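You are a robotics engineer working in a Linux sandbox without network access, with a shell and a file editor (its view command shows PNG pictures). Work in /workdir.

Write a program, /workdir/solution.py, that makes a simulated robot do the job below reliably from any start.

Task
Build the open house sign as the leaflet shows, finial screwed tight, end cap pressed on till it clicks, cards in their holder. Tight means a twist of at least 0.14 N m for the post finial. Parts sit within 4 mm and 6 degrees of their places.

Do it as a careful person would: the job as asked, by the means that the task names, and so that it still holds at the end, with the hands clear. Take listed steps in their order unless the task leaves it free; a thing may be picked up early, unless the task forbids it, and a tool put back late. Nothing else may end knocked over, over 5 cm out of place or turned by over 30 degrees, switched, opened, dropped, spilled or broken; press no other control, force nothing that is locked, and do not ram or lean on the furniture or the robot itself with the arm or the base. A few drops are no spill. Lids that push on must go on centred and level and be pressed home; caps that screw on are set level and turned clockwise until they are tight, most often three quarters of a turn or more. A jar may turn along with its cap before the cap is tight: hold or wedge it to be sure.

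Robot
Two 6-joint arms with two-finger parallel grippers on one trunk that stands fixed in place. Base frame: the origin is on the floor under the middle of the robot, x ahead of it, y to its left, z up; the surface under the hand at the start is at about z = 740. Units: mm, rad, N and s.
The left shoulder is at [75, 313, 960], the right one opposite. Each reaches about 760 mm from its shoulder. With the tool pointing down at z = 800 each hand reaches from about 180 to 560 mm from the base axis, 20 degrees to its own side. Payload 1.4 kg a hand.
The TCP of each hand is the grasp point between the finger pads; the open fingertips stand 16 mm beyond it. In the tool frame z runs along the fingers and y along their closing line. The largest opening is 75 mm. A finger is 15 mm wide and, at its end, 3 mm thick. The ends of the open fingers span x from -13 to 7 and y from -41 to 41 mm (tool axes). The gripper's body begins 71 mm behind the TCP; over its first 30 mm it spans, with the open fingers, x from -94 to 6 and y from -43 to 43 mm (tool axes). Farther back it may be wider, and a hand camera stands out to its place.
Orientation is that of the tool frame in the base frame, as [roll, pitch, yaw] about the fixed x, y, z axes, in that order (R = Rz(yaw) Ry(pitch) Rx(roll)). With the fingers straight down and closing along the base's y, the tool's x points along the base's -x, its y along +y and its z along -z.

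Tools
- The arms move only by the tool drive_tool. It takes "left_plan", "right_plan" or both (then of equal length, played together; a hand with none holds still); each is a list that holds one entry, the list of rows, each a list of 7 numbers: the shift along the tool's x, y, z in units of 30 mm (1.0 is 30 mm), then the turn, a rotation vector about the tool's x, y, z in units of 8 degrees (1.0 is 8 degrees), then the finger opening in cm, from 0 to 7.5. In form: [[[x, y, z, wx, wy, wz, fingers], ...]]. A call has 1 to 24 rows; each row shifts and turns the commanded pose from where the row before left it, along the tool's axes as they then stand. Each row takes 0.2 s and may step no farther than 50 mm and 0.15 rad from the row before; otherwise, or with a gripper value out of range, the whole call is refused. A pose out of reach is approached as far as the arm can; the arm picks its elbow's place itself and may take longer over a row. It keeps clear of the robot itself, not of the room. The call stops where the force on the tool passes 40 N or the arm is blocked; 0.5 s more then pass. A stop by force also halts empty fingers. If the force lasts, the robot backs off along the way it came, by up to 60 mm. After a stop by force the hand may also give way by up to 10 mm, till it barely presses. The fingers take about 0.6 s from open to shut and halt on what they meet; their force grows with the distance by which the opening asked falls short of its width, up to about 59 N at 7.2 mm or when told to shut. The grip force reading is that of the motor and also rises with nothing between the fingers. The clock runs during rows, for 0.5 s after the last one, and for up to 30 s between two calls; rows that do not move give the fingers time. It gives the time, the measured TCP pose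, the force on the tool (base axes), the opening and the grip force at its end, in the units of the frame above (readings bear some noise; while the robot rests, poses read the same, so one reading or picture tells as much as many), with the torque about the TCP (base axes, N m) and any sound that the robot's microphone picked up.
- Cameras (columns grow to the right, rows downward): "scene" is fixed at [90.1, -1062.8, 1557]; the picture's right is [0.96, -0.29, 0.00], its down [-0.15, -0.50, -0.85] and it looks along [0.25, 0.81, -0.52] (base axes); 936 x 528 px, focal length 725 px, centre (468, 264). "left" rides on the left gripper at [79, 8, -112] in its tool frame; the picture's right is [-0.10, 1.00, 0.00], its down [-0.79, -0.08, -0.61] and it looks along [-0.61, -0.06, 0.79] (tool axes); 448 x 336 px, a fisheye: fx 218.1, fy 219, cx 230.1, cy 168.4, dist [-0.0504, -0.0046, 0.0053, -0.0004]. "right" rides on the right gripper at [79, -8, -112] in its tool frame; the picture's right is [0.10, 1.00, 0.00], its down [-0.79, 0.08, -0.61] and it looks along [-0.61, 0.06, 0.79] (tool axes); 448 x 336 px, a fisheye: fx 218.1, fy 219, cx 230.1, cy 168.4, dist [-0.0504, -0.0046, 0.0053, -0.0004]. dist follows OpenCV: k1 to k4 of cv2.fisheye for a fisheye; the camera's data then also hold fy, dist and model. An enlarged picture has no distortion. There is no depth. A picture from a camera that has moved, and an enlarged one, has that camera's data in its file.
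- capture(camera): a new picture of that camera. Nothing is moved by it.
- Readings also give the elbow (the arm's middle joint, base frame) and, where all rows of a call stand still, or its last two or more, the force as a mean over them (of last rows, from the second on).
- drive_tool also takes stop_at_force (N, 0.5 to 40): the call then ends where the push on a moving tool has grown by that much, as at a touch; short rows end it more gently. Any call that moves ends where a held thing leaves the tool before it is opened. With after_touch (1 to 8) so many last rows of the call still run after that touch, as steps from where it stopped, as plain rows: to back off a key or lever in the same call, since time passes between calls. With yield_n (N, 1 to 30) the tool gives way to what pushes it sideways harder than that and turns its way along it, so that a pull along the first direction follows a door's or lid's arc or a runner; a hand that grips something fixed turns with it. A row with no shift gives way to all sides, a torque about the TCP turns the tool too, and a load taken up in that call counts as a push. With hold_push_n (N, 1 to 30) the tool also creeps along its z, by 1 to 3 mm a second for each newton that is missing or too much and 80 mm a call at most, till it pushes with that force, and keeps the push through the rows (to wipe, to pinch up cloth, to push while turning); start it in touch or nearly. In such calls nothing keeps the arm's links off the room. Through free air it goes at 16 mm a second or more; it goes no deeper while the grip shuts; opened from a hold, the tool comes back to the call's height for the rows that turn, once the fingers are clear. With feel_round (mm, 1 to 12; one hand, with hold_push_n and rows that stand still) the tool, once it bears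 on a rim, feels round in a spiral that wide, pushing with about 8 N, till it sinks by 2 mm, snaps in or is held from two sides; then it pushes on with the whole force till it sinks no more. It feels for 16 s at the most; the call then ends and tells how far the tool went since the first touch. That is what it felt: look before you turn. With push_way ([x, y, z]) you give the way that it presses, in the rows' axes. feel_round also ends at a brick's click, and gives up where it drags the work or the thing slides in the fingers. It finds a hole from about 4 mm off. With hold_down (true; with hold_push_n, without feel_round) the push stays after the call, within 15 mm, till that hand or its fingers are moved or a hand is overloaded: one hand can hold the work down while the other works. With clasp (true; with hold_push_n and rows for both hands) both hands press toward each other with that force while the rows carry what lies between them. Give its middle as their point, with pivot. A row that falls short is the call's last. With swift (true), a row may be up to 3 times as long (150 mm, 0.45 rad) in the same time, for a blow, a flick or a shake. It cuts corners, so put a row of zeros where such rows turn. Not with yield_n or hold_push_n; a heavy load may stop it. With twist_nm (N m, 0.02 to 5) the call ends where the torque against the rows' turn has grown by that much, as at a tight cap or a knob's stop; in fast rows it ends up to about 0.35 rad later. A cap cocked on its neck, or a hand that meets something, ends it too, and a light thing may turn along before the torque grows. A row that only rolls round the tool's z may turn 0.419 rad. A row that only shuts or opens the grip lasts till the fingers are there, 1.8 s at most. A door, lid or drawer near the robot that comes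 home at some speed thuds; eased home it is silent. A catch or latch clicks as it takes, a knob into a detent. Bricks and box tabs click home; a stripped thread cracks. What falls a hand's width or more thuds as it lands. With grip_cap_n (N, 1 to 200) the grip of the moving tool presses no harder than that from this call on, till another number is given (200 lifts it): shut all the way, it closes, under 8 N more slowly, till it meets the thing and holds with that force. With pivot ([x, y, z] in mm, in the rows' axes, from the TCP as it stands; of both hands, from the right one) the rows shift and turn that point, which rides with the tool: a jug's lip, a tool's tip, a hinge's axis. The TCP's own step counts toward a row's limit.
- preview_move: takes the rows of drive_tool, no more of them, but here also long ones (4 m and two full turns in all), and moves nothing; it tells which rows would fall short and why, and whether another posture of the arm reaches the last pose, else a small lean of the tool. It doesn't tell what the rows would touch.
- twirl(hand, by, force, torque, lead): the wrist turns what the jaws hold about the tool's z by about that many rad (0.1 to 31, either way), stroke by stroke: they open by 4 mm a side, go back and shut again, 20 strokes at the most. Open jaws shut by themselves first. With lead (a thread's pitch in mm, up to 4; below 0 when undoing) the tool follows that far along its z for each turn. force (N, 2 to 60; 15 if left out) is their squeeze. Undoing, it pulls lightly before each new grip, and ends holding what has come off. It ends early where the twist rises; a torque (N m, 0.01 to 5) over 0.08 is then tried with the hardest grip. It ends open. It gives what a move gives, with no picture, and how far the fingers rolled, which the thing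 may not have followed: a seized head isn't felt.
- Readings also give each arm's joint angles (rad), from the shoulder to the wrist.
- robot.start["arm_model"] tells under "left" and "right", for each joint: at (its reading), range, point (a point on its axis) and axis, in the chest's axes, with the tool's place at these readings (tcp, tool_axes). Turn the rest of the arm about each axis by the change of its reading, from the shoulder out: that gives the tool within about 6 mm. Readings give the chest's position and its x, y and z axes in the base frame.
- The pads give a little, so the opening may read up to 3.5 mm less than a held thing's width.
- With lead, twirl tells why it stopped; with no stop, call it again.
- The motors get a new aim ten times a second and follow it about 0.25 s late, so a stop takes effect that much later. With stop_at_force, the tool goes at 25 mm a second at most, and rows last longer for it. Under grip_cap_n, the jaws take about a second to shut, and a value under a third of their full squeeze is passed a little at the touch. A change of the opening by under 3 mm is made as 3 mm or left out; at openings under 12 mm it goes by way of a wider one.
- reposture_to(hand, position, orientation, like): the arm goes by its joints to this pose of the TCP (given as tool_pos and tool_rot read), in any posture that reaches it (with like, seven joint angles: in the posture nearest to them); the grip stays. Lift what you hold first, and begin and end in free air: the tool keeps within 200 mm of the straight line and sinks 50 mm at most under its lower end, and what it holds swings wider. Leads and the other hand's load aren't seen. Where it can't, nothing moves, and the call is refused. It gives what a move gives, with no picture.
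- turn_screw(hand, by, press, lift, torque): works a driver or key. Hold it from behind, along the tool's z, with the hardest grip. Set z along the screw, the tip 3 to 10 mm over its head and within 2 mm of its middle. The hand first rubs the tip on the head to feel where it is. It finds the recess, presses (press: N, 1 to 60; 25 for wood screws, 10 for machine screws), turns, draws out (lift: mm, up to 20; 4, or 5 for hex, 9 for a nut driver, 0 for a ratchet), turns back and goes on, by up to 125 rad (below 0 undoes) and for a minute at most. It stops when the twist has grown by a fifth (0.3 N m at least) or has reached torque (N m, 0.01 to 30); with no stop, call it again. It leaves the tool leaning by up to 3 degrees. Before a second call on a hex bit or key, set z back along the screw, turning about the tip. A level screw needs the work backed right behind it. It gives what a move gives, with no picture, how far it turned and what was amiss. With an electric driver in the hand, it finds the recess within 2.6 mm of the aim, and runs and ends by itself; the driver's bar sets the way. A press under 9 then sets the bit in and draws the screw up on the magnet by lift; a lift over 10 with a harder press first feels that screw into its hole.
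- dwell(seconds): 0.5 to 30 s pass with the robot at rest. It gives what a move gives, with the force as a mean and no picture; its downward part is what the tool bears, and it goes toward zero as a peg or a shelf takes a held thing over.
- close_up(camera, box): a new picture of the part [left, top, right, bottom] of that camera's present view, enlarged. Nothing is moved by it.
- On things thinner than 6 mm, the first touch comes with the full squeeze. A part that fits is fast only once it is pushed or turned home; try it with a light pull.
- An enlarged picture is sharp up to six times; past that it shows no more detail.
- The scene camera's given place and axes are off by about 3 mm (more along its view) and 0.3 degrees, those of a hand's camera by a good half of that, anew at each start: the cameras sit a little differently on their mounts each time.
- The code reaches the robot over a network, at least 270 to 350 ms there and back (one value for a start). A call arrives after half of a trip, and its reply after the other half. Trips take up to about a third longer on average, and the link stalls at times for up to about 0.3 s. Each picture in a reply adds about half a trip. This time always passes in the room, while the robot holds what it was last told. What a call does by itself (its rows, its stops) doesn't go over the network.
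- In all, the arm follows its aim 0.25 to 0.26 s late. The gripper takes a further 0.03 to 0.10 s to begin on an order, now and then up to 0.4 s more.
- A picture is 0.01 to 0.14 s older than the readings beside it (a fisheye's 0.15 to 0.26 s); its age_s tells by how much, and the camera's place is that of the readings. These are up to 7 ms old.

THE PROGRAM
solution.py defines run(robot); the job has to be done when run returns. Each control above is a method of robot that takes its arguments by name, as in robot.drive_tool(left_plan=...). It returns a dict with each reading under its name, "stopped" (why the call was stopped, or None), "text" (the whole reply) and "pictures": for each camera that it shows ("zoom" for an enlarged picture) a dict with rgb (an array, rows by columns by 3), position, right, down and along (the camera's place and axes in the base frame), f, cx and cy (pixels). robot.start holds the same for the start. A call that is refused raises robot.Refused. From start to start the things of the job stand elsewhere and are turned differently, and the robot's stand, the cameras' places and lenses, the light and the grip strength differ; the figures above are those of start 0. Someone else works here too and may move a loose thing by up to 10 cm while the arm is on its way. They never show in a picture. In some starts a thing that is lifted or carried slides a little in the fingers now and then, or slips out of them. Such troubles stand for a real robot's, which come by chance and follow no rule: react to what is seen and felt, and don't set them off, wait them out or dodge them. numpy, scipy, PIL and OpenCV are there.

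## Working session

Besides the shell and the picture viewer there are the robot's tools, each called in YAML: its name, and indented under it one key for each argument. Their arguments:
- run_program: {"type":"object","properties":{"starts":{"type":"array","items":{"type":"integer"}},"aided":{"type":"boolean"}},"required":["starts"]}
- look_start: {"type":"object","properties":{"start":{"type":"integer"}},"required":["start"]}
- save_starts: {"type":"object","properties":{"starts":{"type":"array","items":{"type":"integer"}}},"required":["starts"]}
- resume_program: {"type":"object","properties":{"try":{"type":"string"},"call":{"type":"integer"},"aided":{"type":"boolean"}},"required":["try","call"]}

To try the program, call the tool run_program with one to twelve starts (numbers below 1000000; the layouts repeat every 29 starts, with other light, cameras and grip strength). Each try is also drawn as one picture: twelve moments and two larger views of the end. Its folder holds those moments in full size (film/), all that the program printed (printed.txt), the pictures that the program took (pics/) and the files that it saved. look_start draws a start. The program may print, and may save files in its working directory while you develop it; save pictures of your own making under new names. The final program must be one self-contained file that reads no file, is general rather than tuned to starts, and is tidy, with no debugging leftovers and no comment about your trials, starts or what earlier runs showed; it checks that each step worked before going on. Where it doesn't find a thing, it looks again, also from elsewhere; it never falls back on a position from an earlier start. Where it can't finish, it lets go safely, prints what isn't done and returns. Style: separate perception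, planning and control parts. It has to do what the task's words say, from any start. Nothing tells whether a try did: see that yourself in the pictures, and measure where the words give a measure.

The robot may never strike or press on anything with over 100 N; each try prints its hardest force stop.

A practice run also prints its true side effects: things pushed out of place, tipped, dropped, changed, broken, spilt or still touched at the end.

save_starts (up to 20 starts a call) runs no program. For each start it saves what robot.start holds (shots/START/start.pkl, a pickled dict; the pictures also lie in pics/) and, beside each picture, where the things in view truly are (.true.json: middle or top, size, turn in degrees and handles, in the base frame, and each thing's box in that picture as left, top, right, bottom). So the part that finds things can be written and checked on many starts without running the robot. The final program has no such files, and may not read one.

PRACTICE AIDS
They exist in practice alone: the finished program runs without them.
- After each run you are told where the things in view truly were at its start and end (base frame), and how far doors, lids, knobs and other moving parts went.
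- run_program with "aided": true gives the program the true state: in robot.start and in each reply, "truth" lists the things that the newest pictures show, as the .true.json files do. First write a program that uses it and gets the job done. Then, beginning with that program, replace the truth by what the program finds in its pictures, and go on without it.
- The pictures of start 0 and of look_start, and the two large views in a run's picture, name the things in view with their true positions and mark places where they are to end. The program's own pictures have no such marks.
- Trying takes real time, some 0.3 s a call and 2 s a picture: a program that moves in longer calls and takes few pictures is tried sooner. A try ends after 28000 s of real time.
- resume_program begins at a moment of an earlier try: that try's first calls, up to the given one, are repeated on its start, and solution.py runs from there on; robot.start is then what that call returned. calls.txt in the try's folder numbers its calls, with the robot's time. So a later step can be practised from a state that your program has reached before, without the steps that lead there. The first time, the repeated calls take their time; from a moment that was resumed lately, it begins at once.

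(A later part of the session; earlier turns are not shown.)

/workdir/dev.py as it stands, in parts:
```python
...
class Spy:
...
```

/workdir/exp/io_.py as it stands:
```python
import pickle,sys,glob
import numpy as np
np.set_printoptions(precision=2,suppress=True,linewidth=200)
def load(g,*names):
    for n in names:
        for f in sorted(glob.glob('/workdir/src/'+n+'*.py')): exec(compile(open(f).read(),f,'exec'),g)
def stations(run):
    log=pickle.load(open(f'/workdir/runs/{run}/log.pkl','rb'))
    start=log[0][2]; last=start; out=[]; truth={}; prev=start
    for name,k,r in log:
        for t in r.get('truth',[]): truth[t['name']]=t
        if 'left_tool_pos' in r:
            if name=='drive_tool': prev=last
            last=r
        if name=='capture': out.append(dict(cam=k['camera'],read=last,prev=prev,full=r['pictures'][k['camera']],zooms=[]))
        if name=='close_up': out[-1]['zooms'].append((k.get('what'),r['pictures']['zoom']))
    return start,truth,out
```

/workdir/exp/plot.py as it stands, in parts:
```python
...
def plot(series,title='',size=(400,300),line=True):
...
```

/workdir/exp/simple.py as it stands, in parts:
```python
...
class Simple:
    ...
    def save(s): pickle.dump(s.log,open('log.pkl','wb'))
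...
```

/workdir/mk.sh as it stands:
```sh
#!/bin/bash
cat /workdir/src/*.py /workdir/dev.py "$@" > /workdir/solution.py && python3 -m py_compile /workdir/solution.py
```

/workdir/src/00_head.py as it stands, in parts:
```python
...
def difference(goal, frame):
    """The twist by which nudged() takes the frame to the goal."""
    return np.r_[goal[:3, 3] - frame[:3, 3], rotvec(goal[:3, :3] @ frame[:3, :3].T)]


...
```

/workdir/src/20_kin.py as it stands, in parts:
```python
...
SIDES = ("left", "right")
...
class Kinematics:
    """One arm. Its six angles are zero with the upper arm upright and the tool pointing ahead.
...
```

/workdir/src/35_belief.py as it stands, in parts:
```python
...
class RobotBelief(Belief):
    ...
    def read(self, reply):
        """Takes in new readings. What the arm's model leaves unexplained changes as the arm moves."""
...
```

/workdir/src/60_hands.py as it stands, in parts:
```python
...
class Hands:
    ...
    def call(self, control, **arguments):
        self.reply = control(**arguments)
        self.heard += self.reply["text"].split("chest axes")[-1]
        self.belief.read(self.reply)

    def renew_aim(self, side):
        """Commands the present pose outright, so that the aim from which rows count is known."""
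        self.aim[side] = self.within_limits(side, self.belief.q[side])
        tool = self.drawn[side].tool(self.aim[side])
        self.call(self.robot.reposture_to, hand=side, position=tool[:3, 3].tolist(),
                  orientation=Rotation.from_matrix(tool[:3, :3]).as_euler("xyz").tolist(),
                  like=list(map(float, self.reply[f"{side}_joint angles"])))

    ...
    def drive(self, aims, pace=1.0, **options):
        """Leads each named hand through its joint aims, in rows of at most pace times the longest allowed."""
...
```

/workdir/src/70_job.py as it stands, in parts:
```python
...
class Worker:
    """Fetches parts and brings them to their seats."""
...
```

```bash
cd /workdir && cat src/70_job.py dev.py exp/r1.py exp/lay.py exp/t2.py
```

```text
# ======================================================================================
# The job
# ======================================================================================

STEPS = ("post", "arm", "peg", "panel", "cap", "rider", "finial", "holder", "cards")


class Worker:
    """Fetches parts and brings them to their seats."""

    def __init__(self, robot):
        self.belief = RobotBelief(robot.start)
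        self.eyes, self.hands = Eyes(robot, self.belief), Hands(robot, self.belief)
        self.built = ["base"]

    # ---- getting about

    def obstacles(self, side):
        load = self.belief.load(side)
        return surroundings(self.belief.poses(), load and load[0]) + self.belief.bodies(OTHER[side])

    def path(self, side, goal):
        belief, space = self.belief, Space(self.obstacles(side))
        arm, gap, load = belief.arms[side], max(belief.gap[side], self.hands.opening[side]), belief.load(side)
        if Space(belief.bodies(OTHER[side])).of_arm(arm, goal[None], gap, load)[0] < 0:
            return None
        return find_path(arm, space, gap, load, belief.q[side], goal)

    def park(self, side):
        if np.abs(self.belief.q[side] - PARKED[side]).max() > 0.1:
            self.follow_path(side, self.path(side, PARKED[side]))

    def follow_path(self, side, path):
        if path is None:
            raise Trouble(f"the {side} arm finds no free way")
        self.hands.go(side, path, pace=0.8 if self.belief.load(side) else 1.0)

    def travel(self, side, goal):
        path = self.path(side, goal)
        if path is None and not self.belief.load(OTHER[side]):
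            self.park(OTHER[side])
            path = self.path(side, goal)
        self.follow_path(side, path)

    def make_room(self, side, tools):
        """Parks the other arm if it is near poses that this hand is to take."""
        q = self.belief.arms[side].solve(np.array(tools))[0]
        if Space(self.belief.bodies(OTHER[side])).of_arm(self.belief.arms[side], q, WIDEST).min() < AMPLE:
            self.park(OTHER[side])

    # ---- looking

    def check_sign(self, views):
        base = self.belief["base"]
        return self.eyes.follow(views, self.built, [on_table(base, 0.1, 0.03), on_table(base, 5, 2)])

    def check_lying(self, name, camera):
        shape, at = PARTS[name].shape, self.belief[name]
        views = [self.eyes.whole(camera)] + self.eyes.close(camera, apply(at, shape.middle), min(shape.radius, 60) + 15)
        self.check_sign(views)
        return self.eyes.follow(views, [name], [on_table(at, 0.5, 0.5), on_table(at, 6, 8, 1)])

    def check_held(self, name, side, views):
        back = adjoint(inv(self.belief.local[name]))
        slips = [spread((0.5, 0.15, 0.5), np.array([0.3, 1, 0.3])), spread((3, 1, 3), np.array([1.5, 5, 1.5])),
                 spread((8, 1, 8), np.array([3, 15, 3]))]
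        if not self.eyes.follow(views, [name], [back @ slip @ back.T for slip in slips]):
            raise Trouble(f"the {name} isn't seen in the hand")

    def look_at_held(self, name, side):
        shape = PARTS[name].shape
        middle = apply(self.belief[name], shape.middle)
        views = self.eyes.close(side, self.belief[side][:3, 3], shape.radius + 20)
        for camera in ("scene", OTHER[side]):
            if self.eyes.in_sight(camera, apply(self.belief[name], part_skin(name)), name) > 0.3:
                views += self.eyes.close(camera, middle, shape.radius + 20)
        self.check_sign(views)
        self.check_held(name, side, views)

    # ---- taking

    def close_on(self, name, side, grasp):
        width = grasp.widths[0]
        gap = self.hands.grip(side, 0, 35)
        trace("gap", gap, width)
        if not width - 4 < gap < width + 2.5:
            raise Trouble(f"the fingers shut to {gap:.0f} mm on the {name}")
        held = self.belief.relative(name, side)[0]
        pinch = apply(held, grasp.tools[0][:3, 3])
        held = shifted(turned(held, swing(held[:3, :3] @ grasp.tools[0][:3, 1], Y), pinch), -pinch[1] * Y)
        back = adjoint(inv(held))
        self.belief.put(name, held, back @ spread(1.5, np.array([1.5, 2, 1.5])) @ back.T, side)

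    def take(self, name, move):
        side = move.side
        on_part = inv(self.belief[name]) @ move.part @ move.grasp.tools[0]

        def tool(back):
            return self.belief[name] @ on_part @ pose(-back * Z)

        self.make_room(side, [tool(0), tool(APPROACH)])
        self.hands.opening[side] = max(move.gap, 50)
        self.travel(side, self.hands.joints_for(side, tool(APPROACH)))
        if not self.check_lying(name, side):
            raise Trouble(f"the {name} isn't where it was")
        self.hands.opening[side] = move.gap
        self.hands.reach(side, tool(APPROACH - 8), 1.5)
        self.hands.reach(side, tool(0), 1.0, tries=3)
        if not self.check_lying(name, side):
            raise Trouble(f"the {name} isn't where it was")
        self.hands.reach(side, tool(0), 0.8, tries=2)
        self.close_on(name, side, move.grasp)
        self.hands.reach(side, shifted(self.belief[side], LIFT * Z))
        self.look_at_held(name, side)
        trace("held", unscrew(self.belief.local[name] @ move.grasp.tools[0]) / (1, 1, 1, DEG, DEG, DEG))

    # ---- placing

    def watch(self, side, spots, tools, way):
        """Brings the other hand's camera to see spots from across this hand's line of sight."""
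        belief, other = self.belief, OTHER[side]
        arm = belief.arms[side]
        sweep = [body for q in arm.solve(np.array(tools))[0] for body in arm.bodies(q, belief.gap[side] + OPEN_TO_LEAVE)]
        own = unit(belief[f"{side} camera"][:3, 3] - spots.mean(0))
        blind = unit(own - way * (own @ way))
        options = viewpoints(belief, other, spots, self.obstacles(other), self.obstacles(other) + sweep,
                             lambda ways: -1.5 * (ways @ blind) ** 2 - (ways @ own) ** 2 + np.minimum(ways[:, 2], 0.4))
        for q in options[:4]:
            path = self.path(other, q)
            if path is not None:
                return self.follow_path(other, path)

    def look_at_joint(self, name, side):
        part, belief = PARTS[name], self.belief
        nose = apply(belief[name], part.nose)
        views = [self.eyes.whole(side), *self.eyes.close(side, nose, min(part.shape.radius, 50) + 15),
                 *self.eyes.close(OTHER[side], nose, 150), *self.eyes.close(OTHER[side], nose, min(part.shape.radius, 50) + 15)]
        self.check_sign(views)
        self.check_held(name, side, views)

    def place(self, name, side, move):
        part, belief, hands = PARTS[name], self.belief, self.hands
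        belief.reframe(name, inv(move.part) @ belief[part.host] @ part.seat)

        def tool(short):
            return belief[part.host] @ shifted(part.seat, -short * part.way) @ inv(belief.local[name])

        def miss():
            now = belief.relative(name, part.host)[0]
            return np.r_[apply(now, part.nose) - apply(part.seat, part.nose) + part.travel * part.way, difference(now, part.seat)[3:] / DEG]

        way = belief[part.host][:3, :3] @ part.way
        tools = [tool(part.travel + STANDOFF), tool(part.travel / 2), tool(part.spare), tool(part.spare) @ pose(-APPROACH * Z)]
        self.make_room(side, tools)
        self.travel(side, hands.joints_for(side, tools[0]))
        mouth = apply(belief[part.host] @ part.seat, part.nose) - way * (part.travel + 4)
        self.watch(side, mouth + 12 * circle(5) @ rot(swing(Z, way)).T, tools, way)
        for gap in (8, 4, 2):
            self.look_at_joint(name, side)
            trace("miss", miss())
            hands.reach(side, tool(part.travel + gap), 0.5, apply(belief.local[name], part.nose))
        self.look_at_joint(name, side)
        trace("miss", miss())
        checkpoint(self, name)
        experiment(self, name, side, tool, miss)


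# ---- development only
import pickle, time, os, traceback
np.set_printoptions(precision=2, suppress=True, linewidth=200)
DEV = dict(log=None, n=0, calls=0, pics=0, t0=time.time(), truth={}, robot=None)
def trace(*a):
    if DEV['log'] is None: DEV['log'] = open('trace.txt', 'w')
    print('%d %.0fs' % (DEV['calls'], time.time() - DEV['t0']), *[round(float(x), 2) if isinstance(x, (float, np.floating)) else x for x in a], file=DEV['log'], flush=True)
def overlay(belief, view, names):
    im = np.ascontiguousarray(view.picture.rgb.astype('u1')); poses = belief.poses()
    for n in names:
        p = Probes(view.picture, PARTS[n].shape, belief.relative(n, view.camera)[0], view.things(belief, poses, n), spread(0, 0), 260)
        if p.count:
            for u, v in zip(p.pixels, Match([p], [np.eye(6)]).pull(np.zeros(p.count))[0]):
                cv2.circle(im, tuple(int(x) for x in u * 16), 10, (0, 255, 0) if v > .35 else (255, 0, 255), -1, cv2.LINE_AA, 4)
    if im.shape[1] > 448: im = cv2.resize(im[:, 204:732], (448, 448), interpolation=cv2.INTER_AREA)
    return np.pad(im, ((0, 448 - len(im)), (0, 0), (0, 0)))
def trace_fit(belief, s, views, names):
    if not views: return
    DEV['n'] += 1; n = names[0]; c = views[0].camera; m = PARTS[n].shape.middle
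    a, b = belief.relative(n, c)[0], s.belief.relative(n, c)[0]
    trace('fit#%d' % DEV['n'], n + '+' * (len(names) - 1), 'exp %d found %.2f moved %.1fmm %.1fdeg' % (s.expected, s.found, norm(apply(a, m) - apply(b, m)), norm(difference(a, b)[3:]) / DEG))
    if n != 'base' or s.found < .45 or DEV.get('all'):
        show = set(names) | {k for k in s.belief.poses() if k == 'base' or s.belief.parent[k] in PARTS}
        cv2.imwrite('f%03d.jpg' % DEV['n'], np.hstack([overlay(s.belief, v, show) for v in views])[..., ::-1])
def checkpoint(w, tag):
    keep = {k: v for k, v in vars(w).items() if k not in ('belief', 'eyes', 'hands')}
    b = dict(vars(w.belief)); b['arms'] = {s: a.flaws for s, a in b['arms'].items()}
    pickle.dump((keep, b, w.eyes.tones, {k: getattr(w.hands, k) for k in ('aim', 'opening', 'heading', 'droop')}, {**DEV['start']}), open('cp_%d.pkl' % DEV['calls'], 'wb'))
    trace('checkpoint', tag)
def restore(cls, robot, path):
    keep, b, tones, h, start = pickle.load(open(path, 'rb')); robot.start = DEV['start'] = start
    w = cls(robot); vars(w).update(keep); w.eyes.tones = tones; vars(w.hands).update(h)
    for s, f in b.pop('arms').items(): w.belief.arms[s].flaws = f
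    vars(w.belief).update(b); DEV['calls'] = int(path.split('_')[-1][:-4]); return w
NAMES = {'sign base': 'base', 'sign parts rack': 'rack', 'sign post': 'post', 'sign arm': 'arm', 'brass locking peg': 'peg', 'hanging sign panel': 'panel', 'rider strip': 'rider', 'card holder': 'holder', 'sales card pack': 'cards', 'arm end cap': 'cap', 'post finial': 'finial', 'sign leaflet': 'leaflet'}
def true_pose(t):
    n = NAMES[t['name']]; T = pose(np.r_[t['centre'][:2], 0], rot(Z * t['yaw'] * DEG)) @ resting(n, PARTS[n].rests[0])
    if n in ('panel', 'rider'): T[2, 3] = t['foot_top_z'][0]
    return T
class Spy:
    def __init__(s, robot): s.r = robot; s.start = DEV['start'] = robot.start; s.Refused = robot.Refused; s.note(robot.start)
    def note(s, r):
        for t in r.get('truth', []):
            if t['name'] in NAMES: DEV['truth'][NAMES[t['name']]] = t
    def __getattr__(s, name):
        def f(**k):
            try: r = getattr(s.r, name)(**k)
            except s.Refused as e: trace('REFUSED', name, e); raise
            DEV['calls'] += 1; s.note(r)
            if 'chest axes' in r['text']:
                extra = r['text'].split('chest axes')[-1].split('\n')[1:]
                if extra: trace('TEXT', name, ' | '.join(extra)[:330])
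            return r
        return f
SURVEY=[('left',(300,330,1130),(430,300,740)),('left',(380,170,1130),(600,120,740)),('left',(260,110,1130),(380,40,740)),('right',(260,-110,1130),(380,-100,740)),('right',(360,-200,1130),(580,-200,740)),('right',(300,-380,1130),(430,-390,740))]
def begin(robot):
    w=Worker(Spy(robot)); B=w.belief
    for h in SIDES: w.hands.renew_aim(h)
    def upd(views):
        for n,t in DEV['truth'].items():
            if n not in B.local: T=true_pose(t); B.put(n,T,on_table(T,2,2,{'base':.02,'panel':2,'rider':2,'finial':2}.get(n,.2)))
        w.check_sign(views)
        for n in B.poses():
            if n!='base': w.eyes.follow(views,[n],[spread(0,0)])
    upd([w.eyes.overview('scene')])
    for h in SIDES: w.park(h)
    for i,(h,e,t) in enumerate(SURVEY):
        if i==3: w.park('left')
        w.travel(h,w.hands.joints_for(h,gazes(B.local[h+' camera'],np.array(e,float),t,0.))); upd([w.eyes.overview(h)])
    for h in SIDES: trace(h,B.arms[h].flaws/np.r_[[DEG]*6,1,1,1,[DEG]*7])
    return w
def experiment(w,name,side,tool,miss):
    P=PARTS[name]; H=w.hands
    for d in [0,2,4,7,10,15,20,30,40,48,52,55]:
        H.drive({side:H.aims_along(side,[*H.line(side,tool(P.travel-d),2)]+[H.joints_for(side,tool(P.travel-d))]*3)}); m=miss()
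        trace('in',d,m,H.reply[side+'_contact_force'],(H.aim[side]-w.belief.q[side])*1000)
        if d-m[:3]@P.way>8: break
    w.look_at_joint(name,side); trace('miss',miss())
def run(robot):
    w=begin(robot); B=w.belief
    m=Routes('post',B.arms,B.poses()).first_move(); w.take('post',m)
    m2=Routes('post',B.arms,B.poses()).next_move(m.side,Grasps(inv(B.local['post'])[None],m.grasp.widths,np.zeros(1)))
    w.place('post',m.side,m2)
import sys,json,time; sys.path.insert(0,'/workdir/exp'); sys.path.insert(0,'/workdir')
from io_ import *
from sheet import sheet
from PIL import Image
NAMES={'sign base':'base','sign parts rack':'rack','sign post':'post','sign arm':'arm','brass locking peg':'peg','hanging sign panel':'panel','rider strip':'rider','card holder':'holder','sales card pack':'cards','arm end cap':'cap','post finial':'finial','sign leaflet':'leaflet'}
def true_pose(t):
    n=NAMES[t['name']]; P=PARTS[n]; T=pose(t['centre'],rot(Z*t['yaw']*DEG)@P.rests[0])@pose(-P.shape.middle)
    if n not in('panel','rider'): T[2,3]+=740-apply(T,P.shape.vertices)[:,2].min()
    else: T[2,3]=t['foot_top_z'][0]
    return T
def layout(s):
    T={}
    for c in ('scene','left','right'):
        for t in json.load(open(f'/workdir/shots/{s}/pics/000_{c}.true.json'))['things']:
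            if t['name'] in NAMES: T[NAMES[t['name']]]=true_pose(t)
    if 'leaflet' not in T: T['leaflet']=shifted(T['base'],(290,-250,0))
    return pickle.load(open(f'/workdir/shots/{s}/start.pkl','rb')),T
def rT(r,h): return pose(r[h+'_tool_pos'],Rotation.from_euler('xyz',r[h+'_tool_rot']).as_matrix())
def wire(pic,C,things,sc=1,col=(255,255,0),im=None):
    if im is None: im=cv2.resize(pic.rgb.astype('u1'),None,fx=sc,fy=sc,interpolation=cv2.INTER_CUBIC)
    for sh,T in things:
        for h in sh.hulls:
            H=ConvexHull(h)
            for a,nb in enumerate(H.neighbors):
                for b in nb[nb>a]:
                    if H.equations[a,:3]@H.equations[b,:3]<.95:
                        e=h[np.intersect1d(H.simplices[a],H.simplices[b])]; P=apply(inv(C)@T,np.linspace(e[0],e[1],12)); P=P[P[:,2]>10]
                        if len(P)>1: cv2.polylines(im,[np.clip((((pic.project(P)+.5)*sc-.5)*16),-1e6,1e6).astype('i4')],False,col,1,cv2.LINE_AA,4)
    return im
exec(open('/workdir/exp/lay.py').read()); load(globals(),'0','1','2','30','50','55')
ORDER=['post','arm','peg','panel','cap','rider','finial','holder','cards']
for s in map(int,sys.argv[1:]):
    st,W=layout(s); A={h:Kinematics(h,st) for h in SIDES}; out=[]; t0=time.time(); W0=dict(W)
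    for n in ORDER:
        P=PARTS[n]; R=Routes(n,A,W); m=R.first_move()
        if np.isfinite(m.cost):
            m2=R.next_move(m.side,m.grasp); sk=min(norm(difference(m.part,W[n]@u)[3:]) for u in P.turns)/DEG
            out.append(f"{n[:3]}:{m.side[0].upper()}{m.cost:.0f}"+(f"~{sk:.0f}" if sk>1 else '')+{'place':'','hand over':'H','set down':'S'}[m2.kind])
        if m.cost>14:
            R0=Routes(n,A,W0); m=R0.best_take(lambda h,g:R0.set_downs(h,g,0,later=R),True,40) if P.steady else Move('',np.inf)
            out.append(f"[{n[:3]} early {m.cost:.0f} pl{min(R.onward(h,0).costs.min(initial=99) for h in SIDES):.0f}]")
        W[n]=W[P.host]@P.seat
    print(s,W['base'][:2,3],' '.join(out),'%.0fs'%(time.time()-t0),flush=True)
```

View /workdir/start0/pics/000_scene.png

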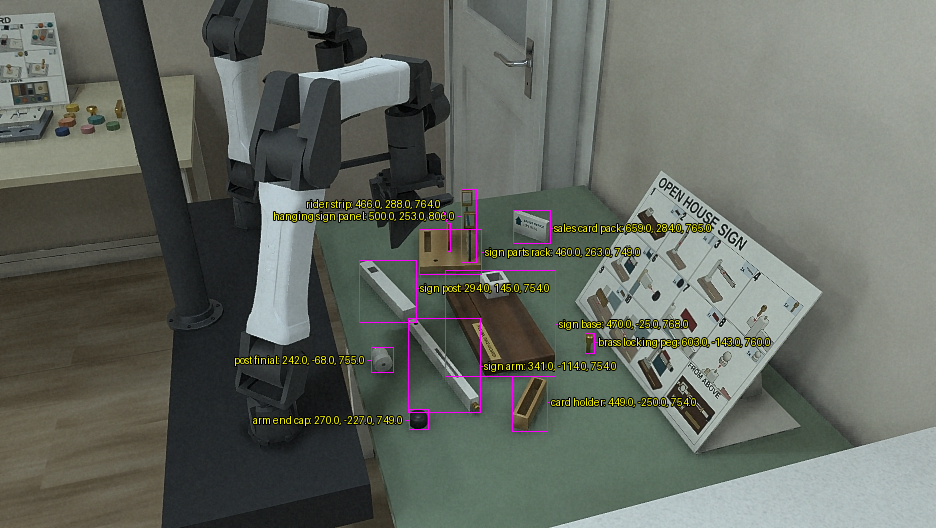

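```bash
cd /workdir && ls runs exp v shots shots/0 shots/0/pics && cat exp/io_.py && python3 -c "
import json
for t in json.load(open('shots/0/pics/000_scene.true.json'))['things']: print(t)
"; ls runs/006* runs/007* | head -80
```

```text
exp:
a4.py
a5.py
a6.py
ba.pkl
db.pkl
e1.py
e2.py
e3.py
e4.py
e5.py
g1.py
g2.py
g3.py
g4.py
g5.py
g6.py
io_.py
kin.pkl
lay.py
plot.py
pm.py
r1.py
r2.py
simple.py
t1.py
t2.py
t3.py
t4.py

runs:
002_start0
003_start5
004_start0
005_start12
005_start14
005_start3
005_start4
005_start5
006_start0
006_start11
006_start8
007_start8
008_start0
009_start0
010_start0
011_start0
012_start3
013_start3
014_start3
014_start7

shots:
0
1
10
11
12
13
14
2
3
4
5
6
7
8
9

shots/0:
pics
start.pkl

shots/0/pics:
000_left.json
000_left.png
000_left.true.json
000_right.json
000_right.png
000_right.true.json
000_scene.json
000_scene.png
000_scene.true.json

v:
a.png
b.png
big5.png
leaf.png
leafL.png
leafR.png
s1.png
import pickle,sys,glob
import numpy as np
np.set_printoptions(precision=2,suppress=True,linewidth=200)
def load(g,*names):
    for n in names:
        for f in sorted(glob.glob('/workdir/src/'+n+'*.py')): exec(compile(open(f).read(),f,'exec'),g)
def stations(run):
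    log=pickle.load(open(f'/workdir/runs/{run}/log.pkl','rb'))
    start=log[0][2]; last=start; out=[]; truth={}; prev=start
    for name,k,r in log:
        for t in r.get('truth',[]): truth[t['name']]=t
        if 'left_tool_pos' in r:
            if name=='drive_tool': prev=last
            last=r
        if name=='capture': out.append(dict(cam=k['camera'],read=last,prev=prev,full=r['pictures'][k['camera']],zooms=[]))
        if name=='close_up': out[-1]['zooms'].append((k.get('what'),r['pictures']['zoom']))
    return start,truth,out
{'name': 'sign post', 'centre': [294.0, 145.0, 754.0], 'size': [28.0, 28.0, 211.0], 'yaw': -76.0, 'tilt': 90, 'foot_top_z': [740.0, 768.0], 'box': [359, 260, 416, 322]}
{'name': 'sign arm', 'centre': [341.0, -114.0, 754.0], 'size': [28.0, 16.0, 252.0], 'yaw': -79.0, 'tilt': 90, 'foot_top_z': [740.0, 768.0], 'box': [408, 318, 480, 412]}
{'name': 'brass locking peg', 'centre': [603.0, -143.0, 760.0], 'size': [16.0, 16.0, 40.0], 'yaw': 43.0, 'tilt': 0, 'foot_top_z': [740.0, 780.0], 'box': [585, 333, 594, 353]}
{'name': 'hanging sign panel', 'centre': [500.0, 253.0, 806.0], 'size': [130.0, 25.0, 123.0], 'yaw': -104.0, 'tilt': 0, 'foot_top_z': [744.0, 867.0], 'box': [461, 189, 476, 262]}
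{'name': 'rider strip', 'centre': [466.0, 288.0, 764.0], 'size': [84.0, 5.0, 32.0], 'yaw': -104.0, 'tilt': 0, 'foot_top_z': [748.0, 780.0], 'box': [447, 223, 450, 251]}
{'name': 'card holder', 'centre': [449.0, -250.0, 754.0], 'size': [98.0, 26.0, 28.0], 'yaw': 50.0, 'tilt': 0, 'foot_top_z': [740.0, 768.0], 'box': [512, 376, 547, 431]}
{'name': 'sales card pack', 'centre': [659.0, 284.0, 765.0], 'size': [89.0, 13.0, 51.0], 'yaw': 125.0, 'tilt': 0, 'foot_top_z': [740.0, 791.0], 'box': [513, 210, 550, 243]}
{'name': 'arm end cap', 'centre': [270.0, -227.0, 749.0], 'size': [30.0, 30.0, 19.0], 'yaw': -50.0, 'tilt': 0, 'foot_top_z': [740.0, 759.0], 'box': [409, 409, 428, 429]}
{'name': 'post finial', 'centre': [242.0, -68.0, 755.0], 'size': [32.0, 32.0, 42.0], 'yaw': -176.0, 'tilt': 90, 'foot_top_z': [734.0, 776.0], 'box': [371, 347, 393, 372]}
{'name': 'sign base', 'centre': [470.0, -25.0, 768.0], 'size': [260.0, 130.0, 56.0], 'yaw': -90.0, 'tilt': 0, 'foot_top_z': [740.0, 796.0], 'box': [445, 270, 555, 376]}
{'name': 'sign parts rack', 'centre': [460.0, 263.0, 749.0], 'size': [160.0, 130.0, 18.0], 'yaw': -104.0, 'tilt': 0, 'foot_top_z': [740.0, 758.0], 'box': [419, 229, 481, 274]}
runs/006_start0:
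calls.txt
film
film.png
log.pkl
pics
printed.txt
solution.py

runs/006_start11:
calls.txt
film
film.png
log.pkl
pics
printed.txt
solution.py

runs/006_start8:
calls.txt
film
film.png
log.pkl
pics
printed.txt
solution.py

runs/007_start8:
calls.txt
film
film.png
log.pkl
pics
printed.txt
solution.py
```

```bash
cd /workdir && cat exp/plot.py && cat > exp/r3.py <<'EOF'
def run(robot):
    w=Worker(Spy(robot)); B=w.belief; H=w.hands
    for h in SIDES: H.renew_aim(h)
    Q={'left':np.array([.3,.35,-.3,1.1,.3,.4]),'right':np.array([-.1,.5,-.35,.35,.6,-.5])}
    H.drive({h:[Q[h],Q[h]] for h in SIDES})
    out=[]
    step=np.array([.5,1,1,2,2,2])/1000
    seq=list(range(0,14))+list(range(14,-14,-1))+list(range(-14,15))
    for k in seq:
        H.drive({h:[Q[h]+k*step] for h in SIDES})
        out.append((k*step,{h:B.q[h]-Q[h] for h in SIDES}))
    for k in range(5):
        H.call(H.robot.dwell,seconds=1.5); out.append((14*step,{h:B.q[h]-Q[h] for h in SIDES}))
    pickle.dump(out,open('out.pkl','wb'))
EOF
./mk.sh exp/r3.py
```

```text
import numpy as np,cv2
from PIL import Image
def plot(series,title='',size=(400,300),line=True):
    im=np.full((size[1],size[0],3),255,'u1'); A=np.vstack([np.c_[x,y] for x,y in series]); lo,hi=A.min(0),A.max(0); hi=hi+1e-9
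    for (x,y),c in zip(series,[(200,0,0),(0,130,0),(0,0,220),(200,120,0),(150,0,150),(0,150,150)]*3):
        P=((np.c_[x,y]-lo)/(hi-lo)*[size[0]-60,-(size[1]-50)]+[45,size[1]-25]).astype(np.int32)
        if line: cv2.polylines(im,[P],False,c,1,cv2.LINE_AA)
        for p in P: cv2.circle(im,tuple(int(v) for v in p),2,c,-1)
    for t,p in [(f'{lo[1]:.3g}',(0,size[1]-25)),(f'{hi[1]:.3g}',(0,30)),(f'{lo[0]:.3g}',(40,size[1]-5)),(f'{hi[0]:.3g}',(size[0]-50,size[1]-5)),(title,(100,14))]: cv2.putText(im,t,p,0,.42,(0,0,0))
    return Image.fromarray(im)
```

run_program:
  starts: [1,2]
  aided: true

```text
start 1: the program ran to its end; ended at 94 s after 79 calls; force stops 0; side effects: none; picture: runs/015_start1/film.png
truly, at the start (base frame, mm): sign post middle [395.0, 77.0, 754.0], turned -85.0 degrees; sign arm middle [326.0, -295.0, 754.0], turned -92.0 degrees; brass locking peg middle [332.0, -122.0, 760.0], turned 149.0 degrees; hanging sign panel middle [607.0, 99.0, 806.0], turned -83.0 degrees; rider strip middle [562.0, 120.0, 764.0], turned -83.0 degrees; card holder middle [390.0, -526.0, 754.0], turned 82.0 degrees; sales card pack middle [607.0, -115.0, 765.0], turned 46.0 degrees; arm end cap middle [449.0, -359.0, 749.0], turned 95.0 degrees; post finial middle [558.0, -358.0, 755.0], turned 155.0 degrees; sign base middle [470.0, -175.0, 768.0], turned -90.0 degrees; sign parts rack middle [565.0, 94.0, 749.0], turned -83.0 degrees
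truly, at the end (base frame, mm): sign post middle [395.0, 77.0, 754.0], turned -85.0 degrees; sign arm middle [326.0, -295.0, 754.0], turned -92.0 degrees; brass locking peg middle [332.0, -122.0, 760.0], turned 149.0 degrees; hanging sign panel middle [607.0, 99.0, 806.0], turned -83.0 degrees; rider strip middle [562.0, 120.0, 764.0], turned -83.0 degrees; card holder middle [390.0, -526.0, 754.0], turned 82.0 degrees; sales card pack middle [607.0, -115.0, 765.0], turned 46.0 degrees; arm end cap middle [449.0, -359.0, 749.0], turned 95.0 degrees; post finial middle [558.0, -358.0, 755.0], turned 155.0 degrees; sign leaflet middle [766.0, -449.0, 873.0], turned -90.0 degrees; sign base middle [470.0, -175.0, 768.0], turned -90.0 degrees; back door lever middle [816.0, 561.0, 1021.0], turned to -0.0 degrees (shut 0.0, open 40.0)
truly, parts that move: back door lever turns from 0 (shut) to 40 (open) degrees: -0 at the start, -0 to -0 on the way, -0 at the end

start 2: the program ran to its end; ended at 94 s after 79 calls; force stops 0; side effects: none; picture: runs/015_start2/film.png
truly, at the start (base frame, mm): sign post middle [326.0, 30.0, 754.0], turned -89.0 degrees; sign arm middle [377.0, -297.0, 754.0], turned -92.0 degrees; brass locking peg middle [591.0, -171.0, 760.0], turned -18.0 degrees; hanging sign panel middle [498.0, 202.0, 806.0], turned -58.0 degrees; rider strip middle [448.0, 202.0, 764.0], turned -58.0 degrees; card holder middle [530.0, -337.0, 754.0], turned 94.0 degrees; sales card pack middle [286.0, -137.0, 765.0], turned -83.0 degrees; arm end cap middle [442.0, -439.0, 749.0], turned 175.0 degrees; post finial middle [295.0, -342.0, 755.0], turned -139.0 degrees; sign base middle [470.0, -125.0, 768.0], turned -90.0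 degrees; sign parts rack middle [462.0, 180.0, 749.0], turned -58.0 degrees
truly, at the end (base frame, mm): sign post middle [326.0, 30.0, 754.0], turned -89.0 degrees; sign arm middle [377.0, -297.0, 754.0], turned -92.0 degrees; brass locking peg middle [591.0, -171.0, 760.0], turned -18.0 degrees; hanging sign panel middle [498.0, 202.0, 806.0], turned -58.0 degrees; rider strip middle [448.0, 202.0, 764.0], turned -58.0 degrees; card holder middle [530.0, -337.0, 754.0], turned 94.0 degrees; sales card pack middle [286.0, -137.0, 765.0], turned -83.0 degrees; arm end cap middle [442.0, -439.0, 749.0], turned 175.0 degrees; post finial middle [295.0, -342.0, 755.0], turned -139.0 degrees; sign leaflet middle [724.0, -353.0, 873.0], turned -90.0 degrees; sign base middle [470.0, -125.0, 768.0], turned -90.0 degrees; back door lever middle [816.0, 611.0, 1021.0], turned to -0.0 degrees (shut 0.0, open 40.0); sign parts rack middle [462.0, 180.0, 749.0], turned -58.0 degrees
truly, parts that move: back door lever turns from 0 (shut) to 40 (open) degrees: -0 at the start, -0 to -0 on the way, -0 at the end
```

```bash
cd /workdir && cat sheet.py && cat > exp/a7.py <<'EOF'
import sys,pickle; sys.path+=['/workdir','/workdir/exp']
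from plot import *; from sheet import sheet
ims=[]
for s in (1,2):
  o=pickle.load(open(f'/workdir/runs/015_start{s}/out.pkl','rb'))
  for h in ('left','right'):
    A=np.array([a for a,_ in o])*1e3; Q=np.array([q[h] for _,q in o])*1e3
    for j in range(6): ims.append(plot([(A[:15,j],Q[:15,j]),(A[14:43,j],Q[14:43,j]),(A[42:,j],Q[42:,j])],f'{s} {h} j{j+1}',(300,230)))
Image.fromarray(np.vstack([np.hstack([np.array(i) for i in ims[k:k+6]]) for k in range(0,24,6)])).save('/workdir/v/a.png')
EOF
python3 exp/a7.py
```

```text
import sys
from PIL import Image, ImageDraw
def sheet(paths,out,cols=3,scale=1.0,labels=None):
    ims=[Image.open(p).convert('RGB') if isinstance(p,str) else p for p in paths]
    w=int(max(i.width for i in ims)*scale);h=int(max(i.height for i in ims)*scale)
    rows=(len(ims)+cols-1)//cols
    S=Image.new('RGB',(w*cols,h*rows))
    for k,i in enumerate(ims):
        i=i.resize((int(i.width*scale),int(i.height*scale)),Image.LANCZOS)
        d=ImageDraw.Draw(i); d.text((3,3),labels[k] if labels else (paths[k][-28:] if isinstance(paths[k],str) else str(k)),fill=(255,255,0))
        S.paste(i,((k%cols)*w,(k//cols)*h))
    S.save(out)
if __name__=='__main__':
    sheet(sys.argv[4:],sys.argv[1],int(sys.argv[2]),float(sys.argv[3]))
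```

View /workdir/v/a.png

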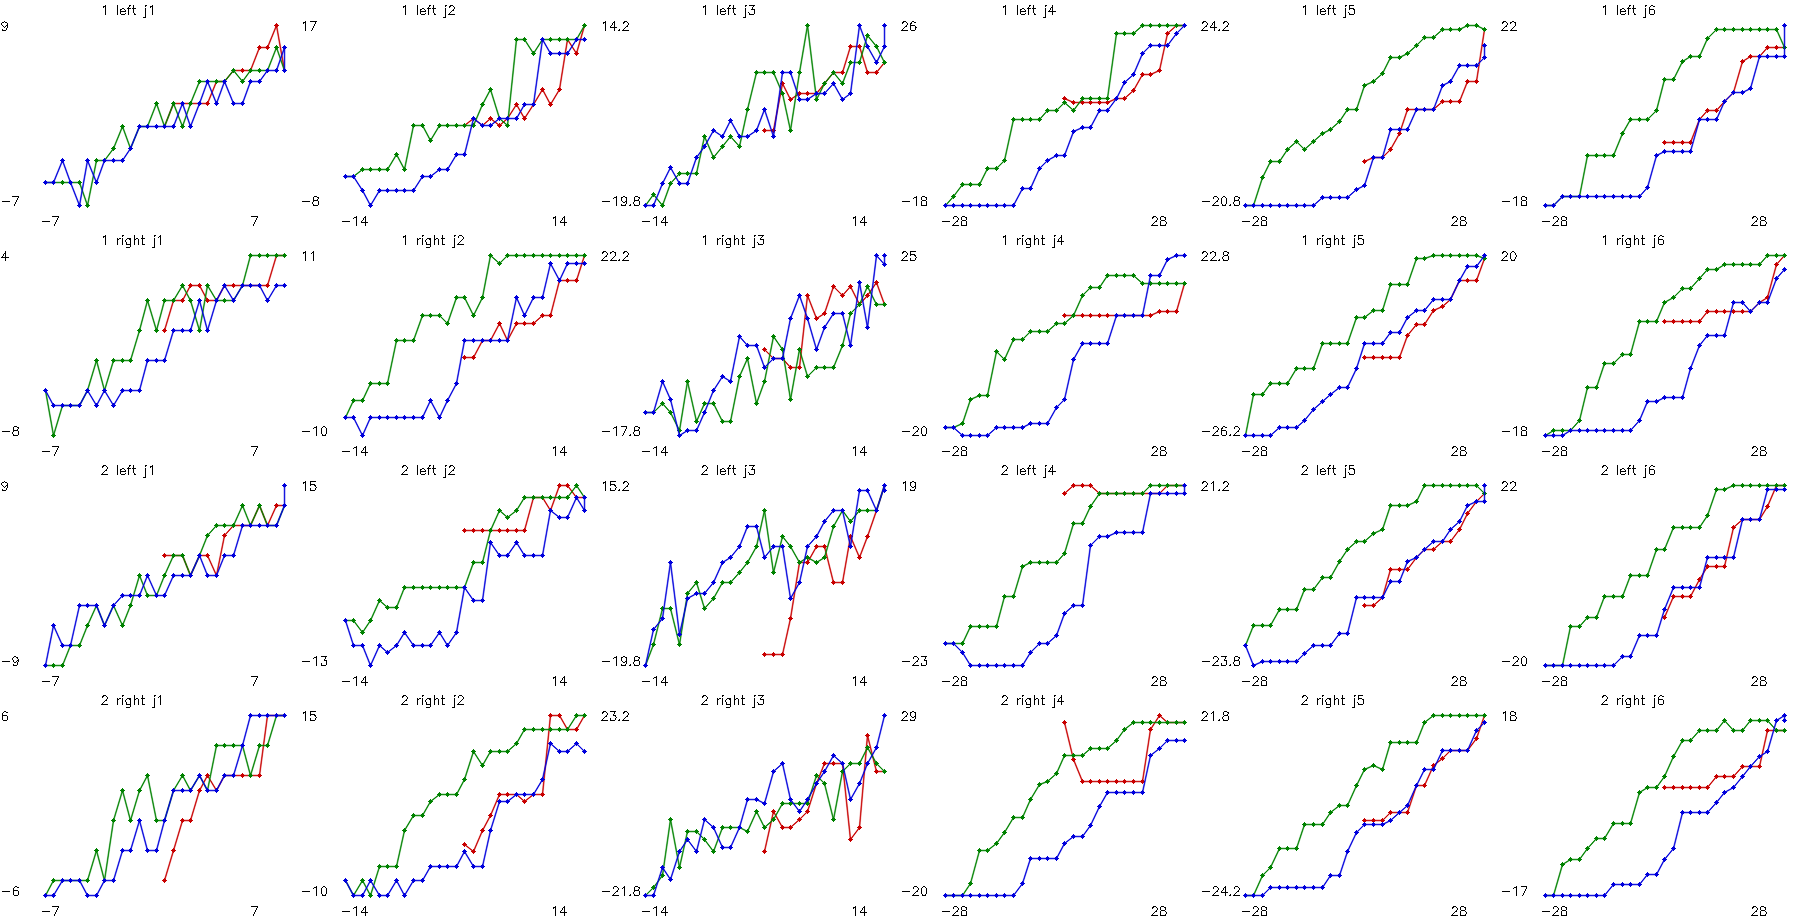

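```bash
cd /workdir && cat > exp/r3.py <<'EOF'
def run(robot):
    w=Worker(Spy(robot)); B=w.belief; H=w.hands; h='right'
    for s in SIDES: H.renew_aim(s)
    Q=np.array([-.1,.5,-.35,.35,.6,-.5])
    H.drive({h:[Q,Q]})
    out={}
    step=np.array([.5,1,1,2,2,2])/1000
    def rec(k,a): out.setdefault(k,[]).append(np.r_[a,B.q[h]-Q,H.reply['time_s']])
    def repost(q):
        tool=H.drawn[h].tool(q); H.aim[h]=q
        H.call(H.robot.reposture_to,hand=h,position=tool[:3,3].tolist(),orientation=Rotation.from_matrix(tool[:3,:3]).as_euler('xyz').tolist(),like=list(map(float,H.reply[h+'_joint angles'])))
    for k in range(10): H.drive({h:[Q]}); rec('zero',0*step)
    for k in range(5): H.call(H.robot.dwell,seconds=.5); rec('dwell',0*step)
    seq=list(range(0,10))+list(range(10,-10,-1))+list(range(-10,1))
    for k in seq: H.drive({h:[Q+k*step]*4}); rec('still rows',k*step)
    for k in seq: H.drive({h:[Q+k*step]}); H.call(H.robot.dwell,seconds=.5); rec('then dwell',k*step)
    for k in seq: repost(Q+k*step); rec('reposture',k*step)
    for k in seq: H.drive({h:[Q+k*step]},stop_at_force=30); rec('stop_at_force',k*step)
    pickle.dump(out,open('out.pkl','wb'))
EOF
./mk.sh exp/r3.py
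cat > exp/a7.py <<'EOF'
import sys,pickle; sys.path+=['/workdir','/workdir/exp']
from plot import *; from sheet import sheet
np.set_printoptions(precision=1,suppress=True,linewidth=200)
ims=[]
o=pickle.load(open(f'/workdir/runs/016_start2/out.pkl','rb'))
for k,v in o.items():
    v=np.array(v); A=v[:,:6]*1e3; Q=v[:,6:12]*1e3
    print(k,np.diff(v[:,12]).mean())
    if k in('zero','dwell'): print(Q); continue
    for j in range(6): ims.append(plot([(A[:11,j],Q[:11,j]),(A[10:31,j],Q[10:31,j]),(A[30:,j],Q[30:,j])],f'{k} j{j+1}',(300,230)))
Image.fromarray(np.vstack([np.hstack([np.array(i) for i in ims[k:k+6]]) for k in range(0,24,6)])).save('/workdir/v/a.png')
EOF
```

```text
(no output)
```

run_program:
  starts: [2]
  aided: true

```text
start 2: the program ran to its end; ended at 271 s after 223 calls; force stops 0; side effects: none; picture: runs/016_start2/film.png
truly, at the start (base frame, mm): sign post middle [326.0, 30.0, 754.0], turned -89.0 degrees; sign arm middle [377.0, -297.0, 754.0], turned -92.0 degrees; brass locking peg middle [591.0, -171.0, 760.0], turned -18.0 degrees; hanging sign panel middle [498.0, 202.0, 806.0], turned -58.0 degrees; rider strip middle [448.0, 202.0, 764.0], turned -58.0 degrees; card holder middle [530.0, -337.0, 754.0], turned 94.0 degrees; sales card pack middle [286.0, -137.0, 765.0], turned -83.0 degrees; arm end cap middle [442.0, -439.0, 749.0], turned 175.0 degrees; post finial middle [295.0, -342.0, 755.0], turned -139.0 degrees; sign base middle [470.0, -125.0, 768.0], turned -90.0 degrees; sign parts rack middle [462.0, 180.0, 749.0], turned -58.0 degrees
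truly, at the end (base frame, mm): sign post middle [326.0, 30.0, 754.0], turned -89.0 degrees; sign arm middle [377.0, -297.0, 754.0], turned -92.0 degrees; brass locking peg middle [591.0, -171.0, 760.0], turned -18.0 degrees; hanging sign panel middle [498.0, 202.0, 806.0], turned -58.0 degrees; rider strip middle [448.0, 202.0, 764.0], turned -58.0 degrees; card holder middle [530.0, -337.0, 754.0], turned 94.0 degrees; sales card pack middle [286.0, -137.0, 765.0], turned -83.0 degrees; arm end cap middle [442.0, -439.0, 749.0], turned 175.0 degrees; post finial middle [295.0, -342.0, 755.0], turned -139.0 degrees; sign leaflet middle [724.0, -353.0, 873.0], turned -90.0 degrees; sign parts rack middle [462.0, 180.0, 749.0], turned -58.0 degrees; sign base middle [470.0, -125.0, 768.0], turned -90.0 degrees
```

```bash
cd /workdir && python3 exp/a7.py
```

```text
zero 1.0222222222222221
[[  4.   10.  -26.8  29.  -17.2  10. ]
 [  4.   10.  -26.8  29.  -17.2  10. ]
 [  4.   10.  -26.8  29.  -17.2  10. ]
 [  4.   10.  -26.8  29.  -17.2  10. ]
 [  4.   10.  -26.8  29.  -17.2  10. ]
 [  4.   10.  -26.8  29.  -17.2  10. ]
 [  4.   10.  -26.8  29.  -17.2  10. ]
 [  4.   10.  -26.8  29.  -17.2  10. ]
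 [  4.   10.  -26.8  29.  -17.2  10. ]
 [  4.   10.  -26.8  29.  -17.2  10. ]]
dwell 1.3250000000000002
[[  4.   10.  -26.8  29.  -17.2  10. ]
 [  4.   10.  -26.8  29.  -17.2  10. ]
 [  4.   10.  -26.8  29.  -17.2  10. ]
 [  4.   10.  -26.8  29.  -17.2  10. ]
 [  4.   10.  -26.8  29.  -17.2  10. ]]
still rows 1.6275
then dwell 2.3675
reposture 1.0375
stop_at_force 1.0424999999999998
```

View /workdir/v/a.png

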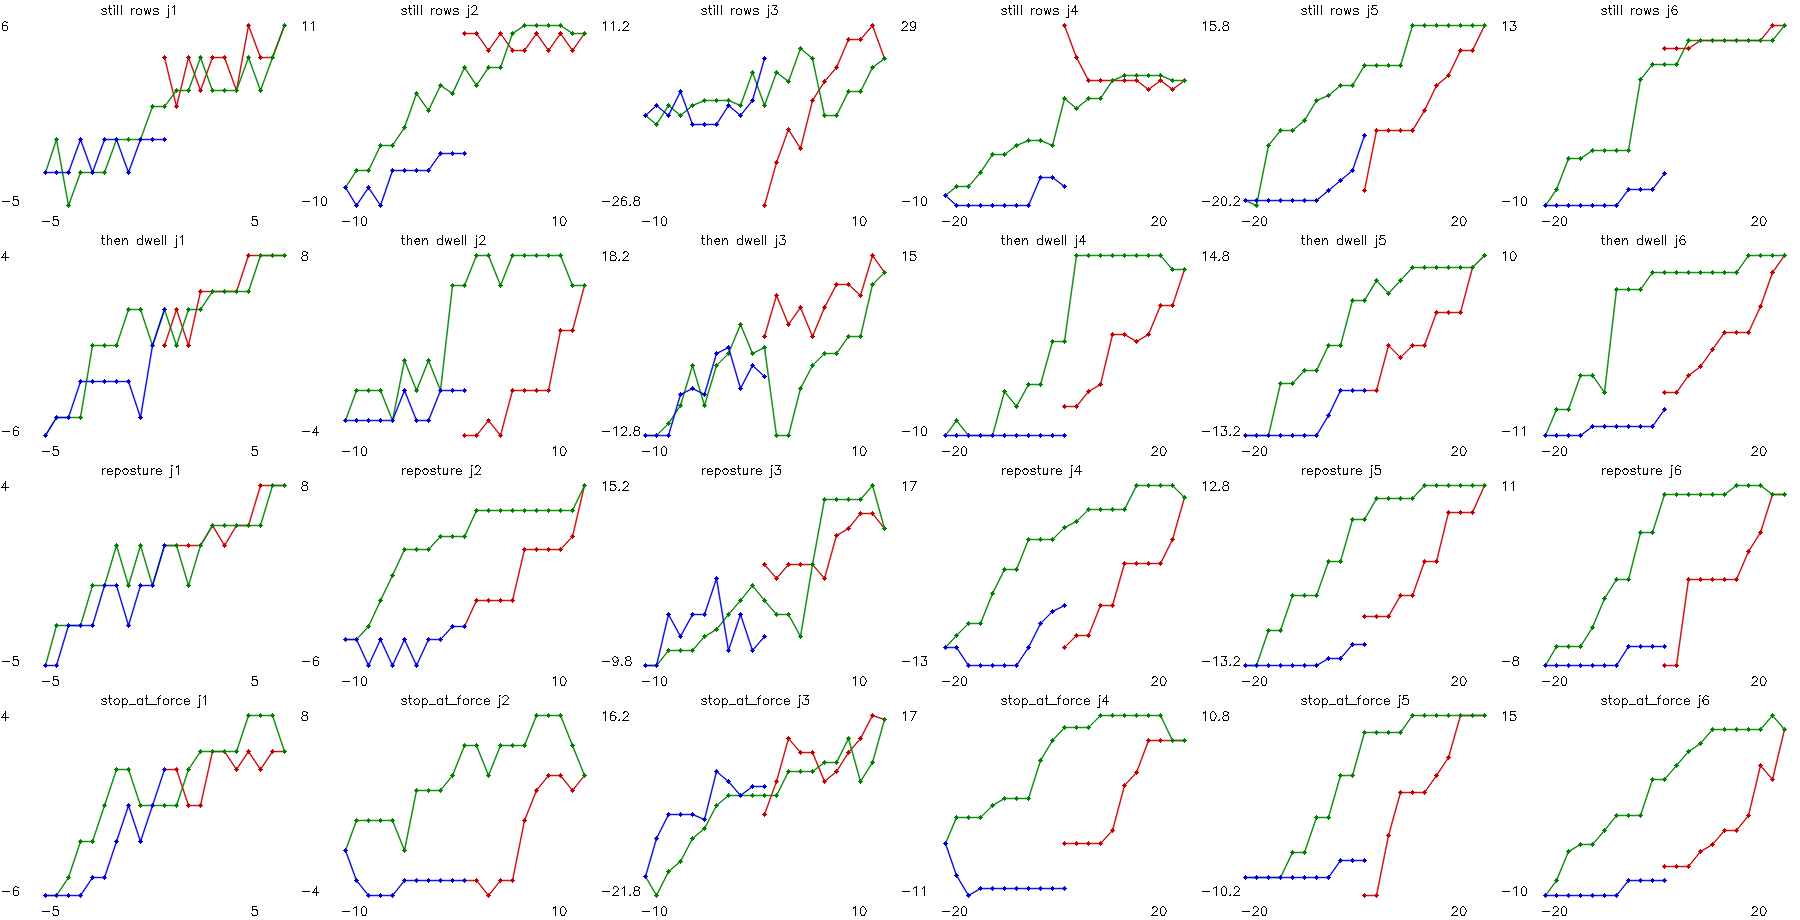

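```bash
cd /workdir && cat > exp/a8.py <<'EOF'
exec(open('/workdir/exp/lay.py').read()); load(globals(),'0','1','2')
from plot import *
st=pickle.load(open('/workdir/shots/2/start.pkl','rb')); K=Kinematics('right',st)
Q0=np.array([-.1,.5,-.35,.35,.6,-.5]); T0=K.tool(Q0)
o=pickle.load(open(f'/workdir/runs/016_start2/out.pkl','rb')); ims=[]
for k,v in o.items():
    v=np.array(v); A=np.array([difference(K.tool(Q0+a),T0) for a in v[:,:6]])*[1,1,1,1e3,1e3,1e3]; Q=np.array([difference(K.tool(Q0+a),T0) for a in v[:,6:12]])*[1,1,1,1e3,1e3,1e3]
    print(k,(Q-A).mean(0),(Q-A).std(0))
    if k in('zero','dwell'): continue
    t=np.arange(len(A))
    for j in range(6): ims.append(plot([(t,A[:,j]),(t,Q[:,j])],f'{k} {"xyzXYZ"[j]}',(300,230)))
Image.fromarray(np.vstack([np.hstack([np.array(i) for i in ims[k:k+6]]) for k in range(0,24,6)])).save('/workdir/v/a.png')
EOF
python3 exp/a8.py
```

```text
zero [  0.7   -0.02   0.07   0.67  17.8  -15.07] [0. 0. 0. 0. 0. 0.]
dwell [  0.7   -0.02   0.07   0.67  17.8  -15.07] [0. 0. 0. 0. 0. 0.]
still rows [-0.09  0.19 -0.9   1.64  6.25 -2.17] [ 1.2   1.46  2.64  7.53 10.79  5.64]
then dwell [ 0.12 -0.22 -0.79 -0.39  1.14 -0.12] [ 0.74  1.47  2.65  9.48 11.68  2.91]
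reposture [-0.11 -0.03 -1.06  0.55  3.17 -0.88] [ 1.24  1.71  3.37  9.86 14.51  3.94]
stop_at_force [-0.39 -0.31 -1.43  0.7   5.1  -0.46] [ 1.09  1.65  3.19 10.03 14.49  3.42]
```

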